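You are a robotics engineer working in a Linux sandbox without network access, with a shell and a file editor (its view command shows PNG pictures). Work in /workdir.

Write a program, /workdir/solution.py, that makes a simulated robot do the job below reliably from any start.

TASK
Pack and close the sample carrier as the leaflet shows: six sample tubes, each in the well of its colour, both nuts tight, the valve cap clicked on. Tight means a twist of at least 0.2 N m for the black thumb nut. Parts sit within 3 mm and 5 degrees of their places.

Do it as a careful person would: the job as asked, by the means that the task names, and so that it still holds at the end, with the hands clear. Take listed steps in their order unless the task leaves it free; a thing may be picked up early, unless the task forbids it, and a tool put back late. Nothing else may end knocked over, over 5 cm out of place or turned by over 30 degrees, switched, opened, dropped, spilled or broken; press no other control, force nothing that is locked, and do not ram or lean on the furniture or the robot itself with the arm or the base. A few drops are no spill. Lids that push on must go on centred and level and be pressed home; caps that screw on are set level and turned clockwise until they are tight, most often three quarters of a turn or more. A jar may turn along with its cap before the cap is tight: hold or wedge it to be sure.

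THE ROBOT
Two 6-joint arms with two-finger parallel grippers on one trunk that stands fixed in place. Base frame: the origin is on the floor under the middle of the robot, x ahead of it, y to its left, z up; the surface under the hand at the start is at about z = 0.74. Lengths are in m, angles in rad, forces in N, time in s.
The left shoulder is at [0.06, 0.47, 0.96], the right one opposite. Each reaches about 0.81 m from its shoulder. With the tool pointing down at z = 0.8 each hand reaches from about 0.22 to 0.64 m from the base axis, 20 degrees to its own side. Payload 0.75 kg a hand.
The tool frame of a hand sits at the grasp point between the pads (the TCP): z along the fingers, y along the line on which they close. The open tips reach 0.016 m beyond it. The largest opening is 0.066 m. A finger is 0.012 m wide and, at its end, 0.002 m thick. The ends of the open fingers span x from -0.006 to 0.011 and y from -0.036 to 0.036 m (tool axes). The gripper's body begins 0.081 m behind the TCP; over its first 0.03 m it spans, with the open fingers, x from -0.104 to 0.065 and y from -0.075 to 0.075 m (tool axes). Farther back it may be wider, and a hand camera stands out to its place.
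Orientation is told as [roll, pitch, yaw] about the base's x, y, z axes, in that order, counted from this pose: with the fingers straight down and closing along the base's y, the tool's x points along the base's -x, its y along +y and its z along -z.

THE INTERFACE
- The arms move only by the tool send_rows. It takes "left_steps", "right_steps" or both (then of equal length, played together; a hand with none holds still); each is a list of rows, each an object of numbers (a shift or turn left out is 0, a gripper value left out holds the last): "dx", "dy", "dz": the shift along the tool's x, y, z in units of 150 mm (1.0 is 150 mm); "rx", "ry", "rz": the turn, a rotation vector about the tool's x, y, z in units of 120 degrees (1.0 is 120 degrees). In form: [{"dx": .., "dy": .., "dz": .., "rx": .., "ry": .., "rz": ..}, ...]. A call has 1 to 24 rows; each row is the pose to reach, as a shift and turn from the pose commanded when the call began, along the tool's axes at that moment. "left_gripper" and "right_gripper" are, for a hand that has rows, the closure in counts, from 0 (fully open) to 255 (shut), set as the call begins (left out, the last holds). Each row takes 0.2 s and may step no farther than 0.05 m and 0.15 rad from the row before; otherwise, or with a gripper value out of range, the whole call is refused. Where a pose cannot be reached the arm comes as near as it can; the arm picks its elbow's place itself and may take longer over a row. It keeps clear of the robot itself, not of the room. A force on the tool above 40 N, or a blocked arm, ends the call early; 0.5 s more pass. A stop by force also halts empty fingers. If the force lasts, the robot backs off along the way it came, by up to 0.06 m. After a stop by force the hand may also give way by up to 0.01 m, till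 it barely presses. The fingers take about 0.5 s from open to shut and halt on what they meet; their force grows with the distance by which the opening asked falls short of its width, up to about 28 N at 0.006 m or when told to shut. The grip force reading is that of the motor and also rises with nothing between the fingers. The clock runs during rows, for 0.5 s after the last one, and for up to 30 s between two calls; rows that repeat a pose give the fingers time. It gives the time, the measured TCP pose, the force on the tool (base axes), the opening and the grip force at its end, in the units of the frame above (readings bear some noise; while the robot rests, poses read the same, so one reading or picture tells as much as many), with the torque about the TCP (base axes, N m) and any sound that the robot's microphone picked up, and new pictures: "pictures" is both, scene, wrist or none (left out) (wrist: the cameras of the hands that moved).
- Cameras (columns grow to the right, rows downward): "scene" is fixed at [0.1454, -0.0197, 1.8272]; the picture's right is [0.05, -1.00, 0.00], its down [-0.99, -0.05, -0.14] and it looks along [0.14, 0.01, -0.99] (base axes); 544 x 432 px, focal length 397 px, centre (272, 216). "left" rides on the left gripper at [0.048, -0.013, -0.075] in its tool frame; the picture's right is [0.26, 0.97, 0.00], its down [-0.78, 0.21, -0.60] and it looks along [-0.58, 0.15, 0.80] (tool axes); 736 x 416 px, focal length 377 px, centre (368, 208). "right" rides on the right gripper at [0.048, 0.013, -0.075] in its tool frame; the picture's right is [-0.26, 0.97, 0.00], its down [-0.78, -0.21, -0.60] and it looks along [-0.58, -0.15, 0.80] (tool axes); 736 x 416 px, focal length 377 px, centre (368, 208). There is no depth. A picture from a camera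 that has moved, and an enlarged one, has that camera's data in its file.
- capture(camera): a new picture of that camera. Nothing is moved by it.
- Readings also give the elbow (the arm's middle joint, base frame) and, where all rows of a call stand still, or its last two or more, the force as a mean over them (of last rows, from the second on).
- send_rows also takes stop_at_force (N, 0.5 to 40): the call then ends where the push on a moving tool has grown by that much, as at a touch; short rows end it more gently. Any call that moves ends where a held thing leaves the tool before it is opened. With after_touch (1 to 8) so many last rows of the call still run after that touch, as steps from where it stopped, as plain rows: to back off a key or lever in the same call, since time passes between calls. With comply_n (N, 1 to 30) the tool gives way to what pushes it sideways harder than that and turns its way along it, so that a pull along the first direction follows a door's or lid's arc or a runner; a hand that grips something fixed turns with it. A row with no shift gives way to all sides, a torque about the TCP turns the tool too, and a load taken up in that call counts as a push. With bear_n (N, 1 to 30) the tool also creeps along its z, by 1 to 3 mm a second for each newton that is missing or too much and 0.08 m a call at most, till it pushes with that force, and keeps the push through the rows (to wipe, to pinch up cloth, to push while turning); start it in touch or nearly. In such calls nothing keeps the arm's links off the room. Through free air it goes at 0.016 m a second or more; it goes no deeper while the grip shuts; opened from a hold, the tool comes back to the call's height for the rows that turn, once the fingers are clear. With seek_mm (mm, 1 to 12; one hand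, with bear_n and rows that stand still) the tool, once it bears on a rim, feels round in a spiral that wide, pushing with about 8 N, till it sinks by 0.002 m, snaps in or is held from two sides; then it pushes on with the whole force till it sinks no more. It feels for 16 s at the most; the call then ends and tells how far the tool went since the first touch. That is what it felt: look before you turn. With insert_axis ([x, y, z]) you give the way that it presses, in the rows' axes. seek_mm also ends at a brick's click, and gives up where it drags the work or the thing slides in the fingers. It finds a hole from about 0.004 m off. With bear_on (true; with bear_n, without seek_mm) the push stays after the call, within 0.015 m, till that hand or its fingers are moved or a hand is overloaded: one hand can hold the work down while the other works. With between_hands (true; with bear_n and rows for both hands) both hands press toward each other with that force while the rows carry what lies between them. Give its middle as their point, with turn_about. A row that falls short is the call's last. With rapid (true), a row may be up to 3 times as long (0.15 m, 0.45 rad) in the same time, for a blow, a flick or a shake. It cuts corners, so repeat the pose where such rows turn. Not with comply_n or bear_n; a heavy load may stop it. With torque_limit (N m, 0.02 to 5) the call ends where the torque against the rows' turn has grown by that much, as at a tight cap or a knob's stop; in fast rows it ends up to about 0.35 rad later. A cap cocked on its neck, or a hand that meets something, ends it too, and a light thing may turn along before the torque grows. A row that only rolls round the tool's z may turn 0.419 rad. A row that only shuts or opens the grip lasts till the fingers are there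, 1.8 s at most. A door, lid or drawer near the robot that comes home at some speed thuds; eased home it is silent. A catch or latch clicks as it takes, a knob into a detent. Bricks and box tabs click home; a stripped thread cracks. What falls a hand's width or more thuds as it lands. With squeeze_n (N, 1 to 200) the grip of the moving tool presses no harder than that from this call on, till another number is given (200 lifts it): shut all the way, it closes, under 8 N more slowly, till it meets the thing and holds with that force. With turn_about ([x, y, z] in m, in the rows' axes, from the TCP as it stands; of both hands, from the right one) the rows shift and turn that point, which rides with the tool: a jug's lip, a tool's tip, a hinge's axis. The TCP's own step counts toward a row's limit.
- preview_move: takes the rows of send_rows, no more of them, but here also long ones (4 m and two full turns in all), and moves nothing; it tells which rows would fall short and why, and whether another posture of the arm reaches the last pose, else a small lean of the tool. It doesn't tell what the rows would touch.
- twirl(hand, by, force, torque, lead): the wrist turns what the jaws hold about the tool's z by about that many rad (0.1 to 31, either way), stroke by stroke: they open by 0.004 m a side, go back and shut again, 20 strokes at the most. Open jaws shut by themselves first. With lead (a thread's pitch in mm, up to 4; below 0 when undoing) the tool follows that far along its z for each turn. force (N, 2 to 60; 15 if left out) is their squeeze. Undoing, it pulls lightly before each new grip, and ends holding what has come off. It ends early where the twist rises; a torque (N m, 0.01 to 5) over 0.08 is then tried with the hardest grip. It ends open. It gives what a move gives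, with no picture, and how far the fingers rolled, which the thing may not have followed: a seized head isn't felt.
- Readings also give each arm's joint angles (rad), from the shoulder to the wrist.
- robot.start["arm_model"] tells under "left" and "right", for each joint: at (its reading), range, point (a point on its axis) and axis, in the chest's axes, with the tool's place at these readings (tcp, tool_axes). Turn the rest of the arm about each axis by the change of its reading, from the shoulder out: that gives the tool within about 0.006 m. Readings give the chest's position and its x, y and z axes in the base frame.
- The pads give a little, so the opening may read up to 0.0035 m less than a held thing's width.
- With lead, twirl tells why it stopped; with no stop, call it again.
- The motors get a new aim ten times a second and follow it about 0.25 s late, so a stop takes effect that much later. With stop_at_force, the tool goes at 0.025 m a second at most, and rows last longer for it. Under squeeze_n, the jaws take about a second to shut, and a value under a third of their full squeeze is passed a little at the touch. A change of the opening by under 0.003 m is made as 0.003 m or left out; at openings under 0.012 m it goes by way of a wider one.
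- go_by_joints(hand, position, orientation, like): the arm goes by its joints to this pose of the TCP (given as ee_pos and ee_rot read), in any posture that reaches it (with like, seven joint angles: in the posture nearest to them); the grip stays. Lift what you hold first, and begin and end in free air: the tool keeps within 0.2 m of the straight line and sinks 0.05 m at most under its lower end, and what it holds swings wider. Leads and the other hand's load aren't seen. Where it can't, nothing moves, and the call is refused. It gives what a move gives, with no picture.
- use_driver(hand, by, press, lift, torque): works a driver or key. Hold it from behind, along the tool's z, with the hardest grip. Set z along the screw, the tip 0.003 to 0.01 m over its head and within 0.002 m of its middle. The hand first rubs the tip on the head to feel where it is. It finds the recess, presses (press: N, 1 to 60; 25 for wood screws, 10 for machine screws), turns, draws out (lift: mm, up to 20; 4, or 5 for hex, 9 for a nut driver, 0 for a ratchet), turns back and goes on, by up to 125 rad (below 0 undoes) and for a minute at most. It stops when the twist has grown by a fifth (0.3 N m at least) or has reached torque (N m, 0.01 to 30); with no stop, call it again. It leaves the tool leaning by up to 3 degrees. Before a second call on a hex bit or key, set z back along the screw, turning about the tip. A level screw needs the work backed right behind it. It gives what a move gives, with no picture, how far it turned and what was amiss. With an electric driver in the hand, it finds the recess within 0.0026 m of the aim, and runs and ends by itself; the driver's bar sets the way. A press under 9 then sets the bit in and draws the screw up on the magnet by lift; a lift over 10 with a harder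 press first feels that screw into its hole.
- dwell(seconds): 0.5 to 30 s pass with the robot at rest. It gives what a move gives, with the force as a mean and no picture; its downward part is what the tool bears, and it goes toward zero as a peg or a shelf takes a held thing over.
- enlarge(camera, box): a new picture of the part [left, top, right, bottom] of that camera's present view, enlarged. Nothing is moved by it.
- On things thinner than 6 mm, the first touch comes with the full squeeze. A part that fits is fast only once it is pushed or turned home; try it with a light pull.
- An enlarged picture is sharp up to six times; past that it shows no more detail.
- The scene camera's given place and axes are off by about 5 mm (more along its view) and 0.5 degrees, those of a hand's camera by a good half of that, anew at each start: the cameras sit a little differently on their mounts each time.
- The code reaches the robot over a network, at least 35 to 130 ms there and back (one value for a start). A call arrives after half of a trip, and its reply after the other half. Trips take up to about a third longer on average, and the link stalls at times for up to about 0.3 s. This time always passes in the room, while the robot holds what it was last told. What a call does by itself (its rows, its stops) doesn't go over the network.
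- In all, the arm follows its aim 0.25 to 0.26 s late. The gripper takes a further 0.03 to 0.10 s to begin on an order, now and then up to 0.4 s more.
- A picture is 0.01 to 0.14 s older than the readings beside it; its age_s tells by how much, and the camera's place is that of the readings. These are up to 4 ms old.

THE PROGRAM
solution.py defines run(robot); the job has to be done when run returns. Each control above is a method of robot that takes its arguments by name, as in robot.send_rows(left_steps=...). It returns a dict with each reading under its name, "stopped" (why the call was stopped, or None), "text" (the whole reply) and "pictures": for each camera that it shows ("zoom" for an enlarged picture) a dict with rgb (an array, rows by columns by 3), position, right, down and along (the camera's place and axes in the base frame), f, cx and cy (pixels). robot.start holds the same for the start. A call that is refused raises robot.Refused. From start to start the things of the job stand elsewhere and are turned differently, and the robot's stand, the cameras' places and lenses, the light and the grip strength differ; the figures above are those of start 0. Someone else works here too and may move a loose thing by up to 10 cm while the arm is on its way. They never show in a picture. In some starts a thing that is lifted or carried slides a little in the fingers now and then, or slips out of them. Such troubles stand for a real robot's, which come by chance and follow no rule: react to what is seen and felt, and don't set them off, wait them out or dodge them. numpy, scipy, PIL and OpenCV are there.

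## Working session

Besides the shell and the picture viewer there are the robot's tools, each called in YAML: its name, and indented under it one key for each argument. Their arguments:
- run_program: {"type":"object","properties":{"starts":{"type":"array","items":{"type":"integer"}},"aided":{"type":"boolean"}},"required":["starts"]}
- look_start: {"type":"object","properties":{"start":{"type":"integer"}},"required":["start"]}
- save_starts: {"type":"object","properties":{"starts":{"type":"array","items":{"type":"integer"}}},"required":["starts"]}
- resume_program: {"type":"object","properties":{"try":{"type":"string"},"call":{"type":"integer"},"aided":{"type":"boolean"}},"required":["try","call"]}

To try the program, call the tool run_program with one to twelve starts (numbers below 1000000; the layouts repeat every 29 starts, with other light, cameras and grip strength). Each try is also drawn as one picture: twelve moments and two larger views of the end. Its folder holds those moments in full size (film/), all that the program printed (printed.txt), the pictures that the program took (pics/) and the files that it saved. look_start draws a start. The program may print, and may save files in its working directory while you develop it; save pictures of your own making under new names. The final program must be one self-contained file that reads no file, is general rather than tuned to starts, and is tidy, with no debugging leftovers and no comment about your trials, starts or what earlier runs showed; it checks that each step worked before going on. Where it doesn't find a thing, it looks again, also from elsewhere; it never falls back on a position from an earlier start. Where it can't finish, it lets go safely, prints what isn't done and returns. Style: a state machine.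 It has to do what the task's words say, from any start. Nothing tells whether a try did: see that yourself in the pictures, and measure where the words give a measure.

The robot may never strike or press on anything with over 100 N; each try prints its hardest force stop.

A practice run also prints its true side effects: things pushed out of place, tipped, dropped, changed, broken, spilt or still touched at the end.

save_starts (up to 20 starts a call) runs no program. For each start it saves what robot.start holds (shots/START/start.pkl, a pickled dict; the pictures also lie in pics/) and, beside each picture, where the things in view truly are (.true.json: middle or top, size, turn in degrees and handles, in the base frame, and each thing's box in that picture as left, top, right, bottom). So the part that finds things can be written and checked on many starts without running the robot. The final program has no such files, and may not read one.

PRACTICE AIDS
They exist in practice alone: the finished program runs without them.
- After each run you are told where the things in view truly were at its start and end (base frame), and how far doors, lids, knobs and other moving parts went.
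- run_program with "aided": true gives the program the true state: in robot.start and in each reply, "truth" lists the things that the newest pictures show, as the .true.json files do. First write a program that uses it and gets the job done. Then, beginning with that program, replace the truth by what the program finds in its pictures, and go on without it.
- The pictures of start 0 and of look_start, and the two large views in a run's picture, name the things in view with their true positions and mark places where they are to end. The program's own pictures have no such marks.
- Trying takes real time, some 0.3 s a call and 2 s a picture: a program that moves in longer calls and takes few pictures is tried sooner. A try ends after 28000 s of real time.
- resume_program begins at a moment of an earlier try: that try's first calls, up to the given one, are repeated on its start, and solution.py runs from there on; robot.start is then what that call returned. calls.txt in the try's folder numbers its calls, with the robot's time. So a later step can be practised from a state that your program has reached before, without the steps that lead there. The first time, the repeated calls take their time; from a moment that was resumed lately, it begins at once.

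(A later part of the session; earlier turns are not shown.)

```bash
cd /workdir; cat src/e_eyes.py src/f_plan.py
```

```text
# ---------------------------------------------------------------- the hand cameras and their calibration

class Eyes:
    """Takes pictures, and learns from sights of the wells where the cameras and hands truly are."""

    def __init__(self, link, arms):
        self.link, self.arms = link, arms
        self.frames = {side: View(link.reply['pictures'][side]) for side in arms}
        self.gains = {side: np.clip(180 / np.median(frame.rgb[:60, :, 1]), 1, 2) for side, frame in self.frames.items()}
        self.sights = []

    def look(self, arm, points=None):
        """A picture of that hand's camera, enlarged so that it just holds the points."""
        frame = self.frames[arm.side]
        corner, size = np.zeros(2), frame.size
        if points is not None:
            pixels = frame.pixels(carry(frame.pose @ inv(arm.camera(arm.q)), points))
            low, high = np.clip(pixels.min(0), 0, frame.size), np.clip(pixels.max(0), 0, frame.size)
            size = frame.size * np.clip(((high - low) / frame.size).max(), 1 / 6, 1)
            corner = np.clip((low + high - size) / 2, 0, frame.size - size)
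        box = np.round(np.r_[corner, corner + size]).astype(int).tolist()
        picture = self.link.call('enlarge', camera=arm.side, box=box)['pictures']['zoom']
        view = View(picture, arm.camera(arm.q), self.gains[arm.side])
        for other in self.arms.values():
            blocks = carry(other.pose, hand_blocks(other.gap))
            for block in blocks[4:] if other is arm else [*blocks, *other.link_blocks()]:
                view.hide(block)
        return view

    def sight(self, arm, base, window):
        """Looks at the wells, which may be that far from where they are thought; gives the view and their pose."""
        view = self.look(arm, around(carry(base, Z * BLOCK_TOP), 0.06 + window))
        nearer, yaws = ((-0.04, 0, 0.04), (-7, -3.5, 0, 3.5, 7)) if window > 0.02 else ((0,), (0,))
        guesses = [shift(*(view.eye - base[:3, 3]) * share) @ base @ turn(Z * yaw * DEG) for share in nearer for yaw in yaws]
        guess = max((slide(view, well_rings, guess, window + 0.005, MM) for guess in guesses), key=by_score)[1]
        fit = refine([view], well_rings, guess, [0.02] * 3 + [0.1] * 3, (2, 1.2, 0.8, 0.6, 0.4, 0.4))
        keep('sight', view, name='base', fit=fit.pose, sup=fit.support, count=fit.count, cam=arm.side)  # dev
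        if fit.support < 0.7 or fit.count < 250:
            return view, None
        spread = 0.5 * np.linalg.inv(fit.information) + np.diag(np.repeat([0.15 * MM, 0.06 * DEG], 3) ** 2)
        self.sights.append((arm, arm.q, inv(fit.pose) @ view.pose, np.linalg.cholesky(np.linalg.inv(spread)).T))
        return view, fit.pose

    def calibrate(self, base):
        """Fits the errors of both arms to all sights; gives the base's pose and how badly each sight agrees."""
        sizes = np.r_[ERROR_SIZES, ERROR_SIZES, 0.05, 0.05, 0.2]

        def unpack(scaled):
            values = scaled * sizes
            return dict(left=values[:18], right=values[18:36]), base @ upright([*values[36:38], 0], values[38])

        def misses(scaled):
            errors, placed = unpack(scaled)
            return np.array([whiten @ untwist(camera_from_base @ inv(arm.camera(q, errors[arm.side])) @ placed)
                             for arm, q, camera_from_base, whiten in self.sights])

        scaled = np.r_[self.arms['left'].errors, self.arms['right'].errors, 0, 0, 0] / sizes
        for lenience in (1e6, 1e6, 25, 9):
            miss = misses(scaled)
            slopes = np.array([(misses(scaled + nudge) - miss).ravel() * 1e3 for nudge in 1e-3 * np.eye(len(sizes))])
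            trusted = slopes * np.repeat(1 / (1 + np.square(miss).mean(1) / lenience), 6)
            scaled -= np.linalg.solve(trusted @ slopes.T + np.eye(len(sizes)), trusted @ miss.ravel() + scaled)
        errors, placed = unpack(scaled)
        for side, arm in self.arms.items():
            aimed = arm.joints(arm.goal)
            arm.errors = errors[side]
            arm.goal = arm.tool_at(aimed)
        return placed, np.sqrt(np.square(misses(scaled)).mean(1))


def gaze(arm, target, heading, lean, height, row=-0.3):
    """The tool pose at that height from which the hand's camera sees the target above the fingertips."""
    pose = shift(z=height) @ pointing(heading, lean)
    camera = pose @ arm.lens()
    ray = camera[:3, :3] @ [0.08 * arm.sign, row, 1]
    return shift(*target - camera[:3, 3] - ray * (target[2] - camera[2, 3]) / ray[2]) @ pose


def viewpoints(arm, target, count):
    """Tool poses, as unlike as can be, from which the hand's camera sees the target between the fingers."""
    chance, lens = np.random.default_rng(0), arm.lens()
    ray = lens[:3, :3] @ unit(np.array([0.02, -0.22, 1.0]))
    found = []
    for _ in range(3000):
        pose = pointing(arm.heading_to(target), chance.uniform(-0.3, 0.8)) @ turn(X * chance.uniform(-0.4, 0.4))
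        pose = pose @ turn(Z * chance.uniform(-2.6, 2.6))
        pose[:3, 3] = target - carry(pose, lens[:3, 3] + ray * chance.uniform(0.2, 0.34))
        clear = pose[2, 3] > 0.905 and pose[0, 3] < target[0] + 0.06
        if clear and (pose[:3, :3] @ ray)[2] < -0.6 and arm.margin(pose) > 0.1:
            found.append(pose)
        if len(found) == 150:
            break
    if not found:
        raise GiveUp(f'the {arm.side} hand cannot look at the base')
    joints = np.array([arm.joints(pose) for pose in found]) * [3, 2, 2, 2, 2, 1]
    chosen = [int(abs(joints[:, 5]).argmin())]
    while len(chosen) < min(count, len(found)):
        chosen.append(int(np.linalg.norm(joints[:, None] - joints[chosen], axis=2).min(1).argmax()))
    return [found[i] for i in sorted(chosen, key=lambda i: joints[i, 5])]


def survey_poses(arm, aside, height):
    """A row of tool poses from which the hand's camera sees its half of the table."""
    poses = []
    for ahead in np.linspace(0.22, 0.64, 8):
        target = np.array([ahead, 0.07 + 0.26 * arm.sign + aside, TABLE])
        tries = [gaze(arm, target, -15 * DEG * arm.sign, ahead - 0.58 + more, height) for more in np.arange(12) * 4 * DEG]
        poses += [pose for pose in tries if arm.margin(pose) > 0.08][:1]
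    return poses


# ---------------------------------------------------------------- choosing grips

PAD = 0.012
OPEN_BY, RELEASE_BY = 0.014, 0.006
PLATFORM = np.array([[0.176 - 50, 0, 50, 0, 0.83]])
LEAFLET_SLOPE = 0.4
EASY_REACH = dict(left=0.545, right=0.66)
HEADINGS = np.arange(36) * 10 * DEG
LEANS = np.array([-20, -10, 0, 10, 20, 30, 40, 50]) * DEG


def tool_on(part, place, heading, lean, aside=0.0):
    """The tool's pose when it holds the part upright at that place."""
    height = part.tips + (TIP - PAD) * np.cos(lean) + 0.0065 * abs(np.sin(lean))
    return upright(place, heading) @ shift(y=aside, z=height) @ pointing(0, lean) @ shift(z=-PAD)


class Site:
    """The surroundings of a place where a hand is to work on a part."""

    def __init__(self, bench, part, pose, gap):
        self.points = hand_points(gap)
        self.place = pose[:3, 3]
        posts = bench.posts(part)
        apart = np.hypot(*(posts[:, :2] - self.place[:2]).T)
        self.posts = posts[apart < max(0.26, apart.min() + MM)]
        below = [] if lies(pose) else [row for row in part.posts_at(pose) if row[4] < self.place[2] + part.tips]
        self.own = np.array(below or PLATFORM)
        self.leaflet = max(bench.leaflet, part.posts_at(pose)[:, 0].max() + part.posts[0][2] + 0.015)

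    def room(self, arm, tool):
        """The least distance from the hand to anything else; below zero they meet."""
        points = carry(tool, self.points)
        low = points[points[:, 2] < TABLE + 0.17]
        room = (self.leaflet + LEAFLET_SLOPE * (points[:, 2] - TABLE) - points[:, 0]).min() + 0.005
        if len(low):
            room = min(room, clearance(low, self.posts), 0.005 + clearance(low, self.own), low[:, 2].min() - TABLE + 0.005)
        if tool[0, 3] < 0.36:
            room = min(room, 0.002 + clearance(carry(arm.as_read(arm.joints(tool)), self.points), PLATFORM))
        return room

    def cost(self, arm, tool, rise):
        margin = min(arm.margin(tool), arm.margin(shift(z=rise) @ tool))
        room = self.room(arm, tool) if margin > 0 else 0
        if room < 0.5 * MM:
            return np.inf
        q = arm.joints(tool)
        return 8 * max(0.25 - margin, 0) + 3 * MM / min(room, 0.012) + 0.15 * q[5] ** 2 + 0.3 * q[3] ** 2


@dataclass
class Plan:
    """Tool poses to take a part and to put it down at the goal."""
    arm: Arm
    take: np.ndarray
    put: np.ndarray
    cost: float
    goal: np.ndarray


def rise_for(place):
    """How far a part goes straight up from there, or comes straight down."""
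    return max(TABLE + 0.11 - place[2], 0.03)


def cheapest(plans):
    return min((plan for plan in plans if plan and plan.cost < np.inf), key=lambda plan: plan.cost, default=None)


def plan_move(bench, arm, part, goal):
    """The best way for that arm to bring the part to the goal pose, or None."""
    start, end = Site(bench, part, part.pose, part.width + OPEN_BY), Site(bench, part, goal, part.width + RELEASE_BY)
    plans = []
    for lean in LEANS:
        for aside in (GASKET_WALL, -GASKET_WALL) if part.name == 'gasket' else (0,):
            puts = [tool_on(part, end.place, heading, lean, aside) for heading in HEADINGS]
            put_costs = np.array([end.cost(arm, tool, rise_for(end.place)) for tool in puts])
            if part.name == 'bell':
                turned = yaw_of(part.pose) - yaw_of(goal)
                pairs = [(heading + turned + half, i) for i, heading in enumerate(HEADINGS) for half in (0, np.pi)]
            else:
                pairs = [(heading, put_costs.argmin()) for heading in HEADINGS]
            for heading, i in pairs:
                if put_costs[i] < np.inf:
                    take = tool_on(part, start.place, heading, lean, aside)
                    cost = start.cost(arm, take, rise_for(start.place)) + put_costs[i] + 2 * (lean - 10 * DEG) ** 2
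                    plans.append(Plan(arm, take, puts[i], cost, goal))
    return cheapest(plans)


def plan_righting(bench, arm, part, spot):
    """The best way to stand a lying part up at the spot; if there is none, to lay it there better turned."""
    start = Site(bench, part, part.pose, part.width + OPEN_BY)
    grip = min(part.tips + 0.002, part.height - 0.008)
    plans = []
    for slant in np.array([30, 40, 50, 60, 70, 90]) * DEG:
        for side in (1, -1):
            hold = shift(z=grip) @ turn(Z * np.pi * (side < 0)) @ pointing(0, side * slant) @ shift(z=-PAD)
            take = part.pose @ hold
            take_cost = start.cost(arm, take, 0.1)
            if take_cost == np.inf:
                continue
            if slant < 80 * DEG:
                goals, extra = [upright(spot, heading) for heading in HEADINGS], 0
            else:
                outward = upright(spot + Z * part.radius, arm.heading_to(spot) + np.pi) @ turn(Y * np.pi / 2)
                goals, extra = [outward @ shift(z=-part.height / 2)], 20
            end = Site(bench, part, goals[0], part.width + RELEASE_BY)
            plans += [Plan(arm, take, goal @ hold, take_cost + end.cost(arm, goal @ hold, 0.1) + extra, goal) for goal in goals]
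    return cheapest(plans)


def free_spots(bench, part):
    """Places on the table between the arms, the roomiest first."""
    grid = np.array([(x, y, TABLE) for x in np.arange(0.25, 0.46, 0.01) for y in np.arange(-0.14, 0.17, 0.01)])
    posts = bench.posts(part)
    room = (np.hypot(grid[:, :1] - posts[:, 0], grid[:, 1:2] - posts[:, 1]) - posts[:, 2]).min(1) - part.radius
    far = np.hypot(grid[:, 0] - 0.06, abs(grid[:, 1]) + 0.47)
    worth = np.minimum(room, 0.04) - 0.15 * np.maximum(far - 0.56, 0) - 0.3 * np.maximum(0.29 - grid[:, 0], 0)
    spots = []
    for i in np.argsort(-worth):
        if room[i] > 0.008 and len(spots) < 6 and all(flat(grid[i] - spot) > 0.035 for spot in spots):
            spots.append(grid[i])
    return spots


@dataclass
class Strokes:
    """How a hand turns a nut: from the heading clockwise by the arc."""
    arm: Arm
    lean: float
    heading: float
    arc: float
    cost: float


def plan_strokes(bench, arm, nut, goal):
    """The best strokes that the arm can make round the nut's place, or None."""
    site, step = Site(bench, nut, goal, nut.width + 0.008), 5 * DEG
    inward = bearing(bench.base.place - site.place)
    plans = []
    for lean in np.arange(-10, 45, 5) * DEG:
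        run = []
        for heading in inward + np.arange(-18, 54) * step:
            tool = tool_on(nut, site.place, heading, lean)
            fits = min(arm.margin(tool), arm.margin(shift(z=0.04) @ tool)) > 0.02 and site.room(arm, tool) > 1.5 * MM
            run = run[-12:] + [heading] if fits else []
            if len(run) > 6:
                arc = heading - run[0]
                cost = 1 / arc + 2 * lean ** 2 + 0.5 * (1 - np.cos(heading - arc / 2 - inward))
                plans.append(Strokes(arm, lean, heading, arc, cost))
    return cheapest(plans)


@dataclass
class Tow:
    """Tool poses along which a hand drags the carrier by a nut."""
    arm: Arm
    path: list
    cost: float


def dragged(base, station, way):
    """The carrier's poses as the nut at that station is drawn along; its other end trails like a cart's axle."""
    while True:
        place = carry(base, station) + 5 * MM * way
        base = upright(place, bearing(place - carry(base, -1.1 * station)) - bearing(station)) @ shift(*-station)
        yield base


def plan_tow(bench, arm, arms, nut):
    """The shortest free drag that brings the other stud within a hand's reach, or None."""
    base, posts = bench.base.pose, bench.posts(bench.base, *bench.packed)
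    outline = np.r_[plate_shape(Z).points - Z * PLATE_TOP, STUDS]
    least_room = min(0.012, clearance(carry(base, outline), posts) - MM)
    site = Site(bench, nut, nut.pose, nut.width + 0.008)
    grips = [tool_on(nut, nut.place - 3 * MM * Z, heading, lean) for heading in HEADINGS for lean in LEANS]
    grips = [(cost, tool) for cost, tool in ((site.cost(arm, tool, 0.04), tool) for tool in grips) if cost < np.inf]
    plans = []
    for way in spokes(HEADINGS):
        track = []
        for pose in dragged(base, nut.station, way):
            track.append(pose @ inv(base))
            edge = carry(pose, outline)
            if len(track) > 56 or clearance(edge, posts) < least_room or edge[:, 0].max() > bench.leaflet + 0.01:
                break
            if any(flat(carry(pose, -nut.station) - other.shoulder) < EASY_REACH[other.side] for other in arms):
                pushed = max(-way @ unit(base[:3, :3] @ nut.station), 0)
                for cost, tool in grips:
                    path = [tool] + [moved @ tool for moved in track]
                    if min(arm.margin(path[-1]), arm.margin(path[len(path) // 2])) > 0.05:
                        across = 1 - abs(way @ path[len(path) // 2][:3, 1])
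                        plans.append(Tow(arm, path, len(track) / 10 + 2 * pushed + across + 0.3 * cost))
                break
    return cheapest(plans)
```

```bash
cd /workdir; cat src/g_hand.py
```

```text
# ---------------------------------------------------------------- handling parts

STANDING = np.array([4 * MM, 4 * MM, 1 * MM, 0.3 * DEG, 0.3 * DEG, 3 * DEG])
BASE_SLACK = np.array([2 * MM, 2 * MM, 1 * MM, 0.25 * DEG, 0.25 * DEG, 1 * DEG])
HELD = np.array([1 * MM, 1 * MM, 1 * MM, 2 * DEG, 2 * DEG, 2 * DEG])
NUT_GAP, PITCH = 0.035, 1 * MM


class Hand:
    """An arm at work, with the part that it holds."""

    def __init__(self, arm, eyes, bench):
        self.arm, self.eyes, self.bench = arm, eyes, bench
        self.part = self.held = None
        self.rest = shift(*arm.shoulder + [0.17, 0, 0.05]) @ pointing(0)

    @property
    def carried(self):
        return self.arm.pose @ self.held

    def look(self, points=None):
        return self.eyes.look(self.arm, points)

    def raised(self, pose, height):
        """The pose lifted to that height, and drawn toward the shoulder if it is out of reach there."""
        pose = shift(z=max(height - pose[2, 3], 0)) @ pose
        inward = -5 * MM * spokes(self.arm.heading_to(pose[:3, 3]))
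        for _ in range(16):
            if self.arm.joints(pose)[2] > JOINT_LOW[2] - 0.05:
                break
            pose = shift(*inward) @ pose
        return pose

    def travel(self, pose):
        """Up, across and down to the pose, over all that stands between."""
        arm, top = self.arm, TABLE + 0.125
        if self.bench.base.pose is not None:
            posts = np.r_[self.bench.posts(self.part), PLATFORM]
            track = np.linspace(arm.goal[:2, 3], pose[:2, 3], 20)
            apart = np.linalg.norm(track[:, None] - posts[:, :2], axis=2).min(0) - posts[:, 2]
            reach = 0.09 + min(flat(track[-1] - track[0]), 0.1) + (self.part.radius if self.part else 0)
            top = posts[apart < reach, 4].max(initial=TABLE + 0.03)
        bulk = hand_points(arm.gap)
        if self.part:
            bulk = np.r_[bulk, self.part.bounds(self.held, 0)]
        height = top + 0.025 - min((bulk @ end[2, :3]).min() for end in (arm.goal, pose))
        if arm.goal[2, 3] < height - 0.003:
            arm.line(self.raised(arm.goal, height), pace=0.03)
        arm.swing(self.raised(pose, height))
        if pose[2, 3] < height - 0.003:
            arm.line(pose, pace=0.025)

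    def park(self):
        if flat(self.arm.goal[:3, 3] - self.rest[:3, 3]) > 0.03:
            self.travel(self.rest)

    def face(self, target, heading, lean, height):
        """Takes the camera to where it sees the target, as near to the wished pose as the arm can."""
        arm = self.arm
        tries = [(abs(turned) + 2 * abs(leant) + 4 * lifted, gaze(arm, target, heading + turned, lean + leant, height + lifted))
                 for turned in np.arange(-6, 6) * 30 * DEG for leant in np.arange(-2, 4) * 10 * DEG for lifted in (0, 0.04)]
        tries = [(cost, pose) for cost, pose in tries if arm.margin(pose) > 0.03 and pose[0, 3] < max(target[0], 0.4) + 0.02]
        if not tries:
            raise Setback(f'the {arm.side} hand cannot look there')
        arm.grip(FULL_GAP, rows=1)
        self.travel(min(tries, key=by_score)[1])

    def watch(self, target):
        """Looks at the target from the side, out of the other arm's way."""
        self.face(target, self.arm.heading_to(target) + 15 * DEG * self.arm.sign, 35 * DEG, target[2] + 0.17)

    def survey(self, aside, height):
        """Views along the hand's half of the table, shifted aside."""
        self.arm.grip(FULL_GAP, rows=1)
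        views = []
        for pose in survey_poses(self.arm, aside, height):
            self.arm.swing(pose)
            views.append(self.look())
            keep('survey', views[-1], cam=self.arm.side)  # dev
        mark_tints(views)
        return views

    def locate(self, part, window):
        """Finds a part on the table anew in the hand's camera."""
        view = self.look(part.bounds(part.pose, window + 0.005))
        guess = sought(view, part.shape, part.pose, Z * part.height / 2, window)
        fit = refine([view], part.shape, guess, (STANDING.reshape(2, 3) @ abs(guess[:3, :3])).ravel())
        keep('locate', view, name=part.name, fit=fit.pose, guess=part.pose)  # dev
        say('locate', (fit.pose - part.pose)[:3, 3] * 1000, fit.support, fit.count)  # dev
        if fit.support < 0.3:
            part.missed_at.append(part.pose)
            raise Setback(f'the {part.name} is not where it was seen')
        part.pose = levelled(fit.pose)

    def pick(self, part, take):
        arm, relative = self.arm, inv(part.pose) @ take
        self.face(part.middle, yaw_of(take @ DOWN), 5 * DEG, max(0.885, TABLE + 2 * part.radius + part.height / 2))
        self.locate(part, 0.012)
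        arm.grip(part.width + OPEN_BY, rows=1)
        hover = 0.008 + (2 * part.radius if lies(part.pose) else part.height - part.tips)
        self.travel(shift(z=hover) @ part.pose @ relative)
        rough = part.pose
        self.locate(part, 0.003)
        if part.radius > 0.05:
            part.pose = rough
        take = part.pose @ relative
        part.handled = True
        arm.line(take, pace=0.006)
        if np.linalg.norm(arm.miss(Z * PAD)) > 2 * MM:
            arm.trim += 0.7 * (arm.joints(take) - arm.q)
            arm.settle(take, [Z * PAD], 1.5 * MM)
        before = arm.pose
        gap = arm.grip(0, rows=5, squeeze_n=8 if part.name == 'gasket' else 200)
        say('gap', gap * 1000, err(arm))  # dev
        if not part.width - 0.006 < gap < part.width + 0.004:
            raise Setback(f'the {part.name} was not gripped')
        self.part, self.held = part, inv(before) @ part.pose
        self.held[1, 3] = inv(relative)[1, 3]
        arm.load = part.mass
        arm.line(shift(z=0.03) @ arm.goal, pace=0.008)

    def study_hold(self, views):
        """Measures how the part sits in the fingers."""
        fit = refine(views, self.part.shape, self.carried, HELD)
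        [keep('hold', view, name=self.part.name, fit=fit.pose, guess=self.carried) for view in views]  # dev
        say('hold', untwist(inv(self.carried) @ fit.pose) * UNITS, fit.support, fit.count)  # dev
        self.held = inv(self.arm.pose) @ fit.pose

    def aim(self, near, goal):
        """The tool pose close to near that brings the held part to the goal."""
        pose = near @ self.held
        tool = turn(np.cross(pose[:3, 2], goal[:3, 2])) @ near
        if self.part.name == 'bell':
            tool = turn(Z * wrapped(yaw_of(goal) - yaw_of(pose), np.pi)) @ tool
        return shift(*goal[:3, 3] - (tool @ self.held)[:3, 3]) @ tool

    def let_go(self, pose):
        arm, part = self.arm, self.part
        arm.grip(arm.gap + RELEASE_BY + 0.002, rows=3)
        part.pose, self.part, arm.load = pose, None, 0.0
        arm.line(shift(z=0.03) @ arm.goal, pace=0.01)

    def put_down(self, put, goal):
        arm = self.arm
        self.travel(shift(z=0.03) @ self.aim(put, goal))
        self.study_hold([self.look(self.part.bounds(self.carried, 0.012))])
        put = self.aim(put, goal)
        arm.line(shift(z=0.008) @ put, pace=0.008)
        arm.line(shift(z=-0.002 - arm.miss(0 * Z)[2]) @ put, pace=0.003)
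        say('put down', (self.carried - goal)[:3, 3] * 1000)  # dev
        self.let_go(shift(z=goal[2, 3] - self.carried[2, 3]) @ levelled(self.carried))

    def come_free(self):
        """After a setback: notes a lost part, opens empty fingers and rises clear."""
        arm = self.arm
        if self.part and arm.gap < self.part.width - 0.006:
            self.part, arm.load = None, 0.0
        if not self.part and 0.003 < arm.gap < 0.04:
            arm.grip(arm.gap + 0.008, rows=3)
        if arm.astray or arm.pose[2, 3] < TABLE + 0.2:
            arm.back_off(0.04)

    # ------------------------------------------------------------ parts that drop into the base

    def see_base(self, watcher):
        """A picture of the base with the held part over it, and the base's pose as it shows there."""
        base = self.bench.base
        view = watcher.look(np.r_[around(base.place, 0.075 if watcher is self else 0.12, 0, 0.035),
                                  self.part.bounds(self.carried, 0.005)])
        clear = view.hidden.copy()
        for hull in self.part.hulls(self.carried, 3 * MM):
            view.hide(hull)
        for part in self.bench.packed:
            for hull in part.hulls(part.pose) if part.name != 'gasket' else ():
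                view.hide(hull)
        fit = refine([view], base.shape, base.pose, BASE_SLACK, (3, 2, 1.2, 0.7, 0.5))
        keep('base', view, name='base', fit=fit.pose, guess=base.pose, hidden=view.hidden > 0)  # dev
        say('base', watcher.arm.side, untwist(inv(base.pose) @ fit.pose) * UNITS, fit.support, fit.count)  # dev
        view.hidden = clear
        return view, fit

    def line_up(self, put, watchers):
        """Measures the held part against the base; gives the tool's pose for its release."""
        sights = [self.see_base(watcher) for watcher in (*watchers, self)]
        if max(fit.support for _, fit in sights) < 0.2:
            raise Setback('the base is not where it was seen')
        base = sights[0][1].pose
        for view, fit in sights:
            view.pose = base @ inv(fit.pose) @ view.pose
        self.study_hold([view for view, _ in sights])
        self.bench.set_base(base)
        return self.aim(put, self.part.release(base))

    def seat(self, put, watchers):
        arm, part, base = self.arm, self.part, self.bench.base
        depth = part.entry - (part.release(base.pose)[2, 3] - TABLE)
        put = self.aim(put, part.release(base.pose))
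        self.travel(shift(z=depth + 0.012) @ put)
        for _ in range(4):
            put = self.line_up(put, watchers)
            feet = carry(self.held, STUDS if part.name == 'bell' else [0 * Z])
            arm.settle(shift(z=depth + 0.0025) @ put, feet, part.play)
            if part.name == 'gasket':
                return arm.line(shift(z=-0.004) @ put, pace=0.002)
            arm.line(shift(z=depth - 0.006) @ put, pace=0.002)
            say('entering', arm.miss(feet[0]) * 1000, err(arm))  # dev
            if arm.miss(self.held[:3, 3])[2] < 0.004:
                arm.line(shift(z=-0.003) @ put, pace=0.004)
                say('home', arm.miss(feet[0]) * 1000, err(arm))  # dev
                if arm.miss(self.held[:3, 3])[2] < 0.007:
                    return None
            arm.line(shift(z=depth + 0.012) @ put, pace=0.008)
        raise Setback(f'the {part.name} does not go in')

    def sees_home(self, part):
        """Whether the camera shows the part at its place on the base."""
        home = part.home(self.bench.base.pose)
        view = self.look(part.bounds(home, 0.012))
        shape = flange_shape if part.name == 'bell' else self.bench.shape_among_packed(part)
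        fit = refine([view], shape, home, [1.5 * MM, 1.5 * MM, 2 * MM, DEG, DEG, DEG], (3, 2, 1.2, 0.7, 0.5))
        keep('check', view, name=part.name, fit=fit.pose, guess=home)  # dev
        say('CHECK', untwist(inv(home) @ fit.pose) * UNITS, fit.support, fit.count)  # dev
        return fit.support > 0.2 and np.linalg.norm((fit.pose - home)[:3, 3]) < 0.005

    def see_gasket(self):
        """The gasket's pose round the block as against its seat, or None if it is not there."""
        base, gasket = self.bench.base, self.bench['gasket']
        view = self.look(around(base.place, 0.09, 0, 0.06))
        home = gasket.home(refine([view], base.shape, base.pose, BASE_SLACK).pose)
        guesses = [home] + [home @ shift(z=rise) @ turn(axis * rise / 0.07)
                            for rise in (0.005, 0.009) for axis in spokes(np.arange(6) * 60 * DEG)]
        fit = max((refine([view], seated_gasket_shape, guess, [0.5 * MM, 0.5 * MM, 5 * MM, 0.1, 0.1, 0.01]) for guess in guesses),
                  key=lambda fit: fit.support)
        keep('check', view, name='gasket', fit=fit.pose)  # dev
        say('gasket', (inv(home) @ fit.pose)[2, 3] * 1000, tilt_of(inv(home) @ fit.pose) / DEG, fit.support, fit.count)  # dev
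        return inv(home) @ fit.pose if fit.support > 0.3 else None

    def press(self, spot, headings, load=0.0):
        """Pushes down on the spot with the shut fingertips; load is the weight to add."""
        arm = self.arm
        tools = [upright(spot, heading) @ pointing(0, lean) @ shift(z=-TIP) for heading in headings for lean in LEANS]
        tool = min(tools, key=lambda tool: 8 * max(0.2 - arm.margin(tool), 0) + tilt_of(tool @ DOWN))
        arm.grip(0, rows=1)
        self.travel(shift(z=0.02) @ tool)
        arm.line(shift(z=-0.006) @ tool, pace=0.003)
        if load:
            arm.load = -load
            arm.line(arm.goal, arm.goal)
            arm.load = 0.0
        say('pressed', err(arm))  # dev
        arm.line(shift(z=0.03) @ tool)

    # ------------------------------------------------------------ nuts and valve cap

    def see_carrier(self, view, nut):
        """The closed carrier's pose as it shows round the nut's stud."""
        base = self.bench.base
        start = sought(view, carrier_shape, base.pose, nut.station + Z * 0.022, 0.007)
        fit = max((refine([view], carrier_shape, guess, BASE_SLACK, (3, 2, 1.2, 0.7, 0.5)) for guess in (base.pose, start)),
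                  key=lambda fit: fit.support)
        keep('carrier', view, name='carrier', fit=fit.pose)  # dev
        say('carrier', untwist(inv(base.pose) @ fit.pose) * UNITS, fit.support, fit.count)  # dev
        if fit.support < 0.15:
            raise Setback('the carrier is not where it was seen')
        return fit.pose

    def look_past_held(self, points):
        """Studies the hold, and gives the view with the held part blanked out."""
        view = self.look(np.r_[points, self.part.bounds(self.carried, 0.005)])
        self.study_hold([view])
        for hull in self.part.hulls(self.carried):
            view.hide(hull)
        return view

    def set_on_stud(self, put):
        arm, nut = self.arm, self.part
        nut.proud = 0.0
        goal = nut.home(self.bench.base.pose)
        for _ in range(4):
            self.travel(shift(z=0.035) @ self.aim(put, goal))
            view = self.look_past_held(around(goal[:3, 3], 0.04, 0.014, 0.01))
            guess = nut.home(self.see_carrier(view, nut))
            stud = refine([view], stud_shape, guess, [MM, MM, 0.1 * MM, 0.001, 0.001, 0.001], (1.2, 0.7, 0.5, 0.3))
            say('stud', (stud.pose - guess)[:3, 3] * 1000, stud.support)  # dev
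            goal = shift(*stud.pose[:2, 3], goal[2, 3])
            put = self.aim(put, goal)
            arm.settle(shift(z=0.0115) @ put, [self.held[:3, 3]], nut.play)
            arm.line(shift(z=0.002) @ put, pace=0.002)
            say('on', (self.carried - goal)[:3, 3] * 1000)  # dev
            if self.carried[2, 3] - goal[2, 3] < 0.0075:
                nut.proud = 0.0057
                return
        raise Setback(f'the {nut.name} does not go onto its stud')

    def see_nut(self, nut):
        """Finds a nut on its stud; gives how far above the flange it shows."""
        view = self.look(around(nut.place, 0.04, 0.014, 0.02))
        fit = refine([view], nut.shape, sought(view, nut.shape, nut.pose, Z * 0.01, 0.01), STANDING)
        keep('nut', view, name=nut.name, fit=fit.pose)  # dev
        if fit.support < 0.4:
            raise Setback(f'the {nut.name} is not on its stud')
        say('nut', (fit.pose - nut.pose)[:3, 3] * 1000, fit.support)  # dev
        nut.pose = shift(*fit.pose[:2, 3], nut.place[2])
        for hull in nut.hulls(fit.pose):
            view.hide(hull)
        carrier = self.see_carrier(view, nut)
        seat, middle = carrier @ shift(*nut.station + Z * nut.seat), carry(fit.pose, Z * 0.01)
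        (aside, nearer), _, _, _ = np.linalg.lstsq(np.c_[Z, view.eye - middle], middle - carry(seat, Z * 0.01), rcond=None)
        say('proud', aside * 1000, nut.proud * 1000)  # dev
        return aside

    def screw(self, nut, strokes, torque, most):
        """Turns the nut clockwise by at most that angle; gives the angle and whether the torque was reached."""
        arm, turned = self.arm, 0.0
        arm.grip(NUT_GAP, rows=1, squeeze_n=200)
        self.travel(shift(z=0.03) @ tool_on(nut, nut.place, strokes.heading, strokes.lean))
        self.see_nut(nut)
        top = tool_on(nut, nut.place - 2.5 * MM * Z, strokes.heading, strokes.lean)
        arm.line(top, pace=0.006)
        while turned < most:
            arc = [spun(top, -strokes.arc * share, nut.place) for share in np.linspace(0, 1, 9)[1:]]
            try:
                arm.send(arm.aims_for([arm.joints(top)] * 3 + arm.straight(top, arc, 0.01)), 0, torque_limit=torque)
            except Stopped as stop:
                turned += wrapped(yaw_of(top @ inv(arm.pose)))
                say('stop', str(stop)[:60], turned / DEG, arm.gap * 1000)  # dev
                arm.grip(NUT_GAP, rows=3)
                arm.back_off(0.03)
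                return turned, 'torque' in str(stop)
            turned += strokes.arc
            slipped = arm.gap < nut.width - 0.004
            sunk = min(nut.proud, PITCH * strokes.arc / (2 * np.pi))
            aside = 0 if slipped else carry(inv(arm.pose), nut.place + Z * 0.008)[1]
            nut.proud -= sunk
            nut.pose = shift(*-0.5 * aside * arm.pose[:2, 1], -sunk) @ nut.pose
            top = tool_on(nut, nut.place - 2.5 * MM * Z, strokes.heading, strokes.lean)
            back = [spun(top, -strokes.arc * share, nut.place) for share in (0.75, 0.5, 0.25, 0)]
            arm.send(arm.aims_for([arm.joints(arm.goal)] * 2 + arm.straight(arm.goal, back, 0.01)), NUT_GAP)
            if slipped:
                say('slipped', turned / DEG)  # dev
                break
        arm.line(shift(z=0.03) @ arm.goal, pace=0.01)
        return turned, False

    def tow(self, nut, path):
        """Drags the carrier by the nut; the soft arm trails, so it is sent on by what it falls short."""
        arm = self.arm
        arm.grip(NUT_GAP, rows=1, squeeze_n=200)
        self.travel(shift(z=0.033) @ path[0])
        before = nut.place.copy()
        self.see_nut(nut)
        path = [shift(*nut.place - before) @ pose for pose in path]
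        arm.line(path[0], pace=0.006)
        arm.grip(0)
        arm.line(*path[1:], pace=0.008)
        arm.line(shift(*np.clip(-arm.miss(0 * Z)[:2], -0.03, 0.03)) @ arm.goal, pace=0.005)
        say('towed', (arm.pose - path[-1])[:3, 3] * 1000, arm.gap * 1000)  # dev
        arm.line(shift(z=path[-1][2, 3] - arm.pose[2, 3]) @ arm.pose, pace=0.008)
        arm.grip(NUT_GAP + 0.003)
        arm.line(shift(z=0.04) @ arm.goal, pace=0.01)
        self.bench.set_base(path[-1] @ inv(path[0]) @ self.bench.base.pose)

    def click_on(self, put):
        """Pushes the held cap onto the valve's stem; tells whether it was heard to click."""
        arm, cap, bell = self.arm, self.part, self.bench['bell']
        goal = cap.home(self.bench.base.pose)
        for _ in range(4):
            self.travel(shift(z=0.035) @ self.aim(put, goal))
            view = self.look_past_held(around(goal[:3, 3], 0.025, 0.025, 0.01))
            start = sought(view, knob_shape, bell.pose, Z * 0.111, 0.007)
            knob = refine([view], knob_shape, start, [4 * MM, 4 * MM, 0.3 * MM, 0.001, 0.001, 0.001])
            keep('knob', view, name='knob', fit=knob.pose)  # dev
            say('knob', (knob.pose - bell.pose)[:3, 3] * 1000, knob.support, knob.count)  # dev
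            goal = shift(*carry(knob.pose, Z * 0.111))
            put = self.aim(put, goal)
            arm.settle(shift(z=0.0125) @ put, [self.held[:3, 3]], cap.play)
            clicks = arm.link.clicks
            arm.line(put, pace=0.002)
            say('on', (self.carried - goal)[:3, 3] * 1000)  # dev
            if self.carried[2, 3] - goal[2, 3] < 0.007:
                for load in (1.0, 1.5, 2.0):
                    if arm.link.clicks == clicks:
                        arm.load = -load
                        arm.line(put, put)
                        say('push', load, (self.carried - goal)[:3, 3] * 1000, arm.link.clicks - clicks)  # dev
                arm.load = 0.0
                arm.line(put)
                return arm.link.clicks > clicks
        raise Setback('the valve cap does not go onto its stem')
```

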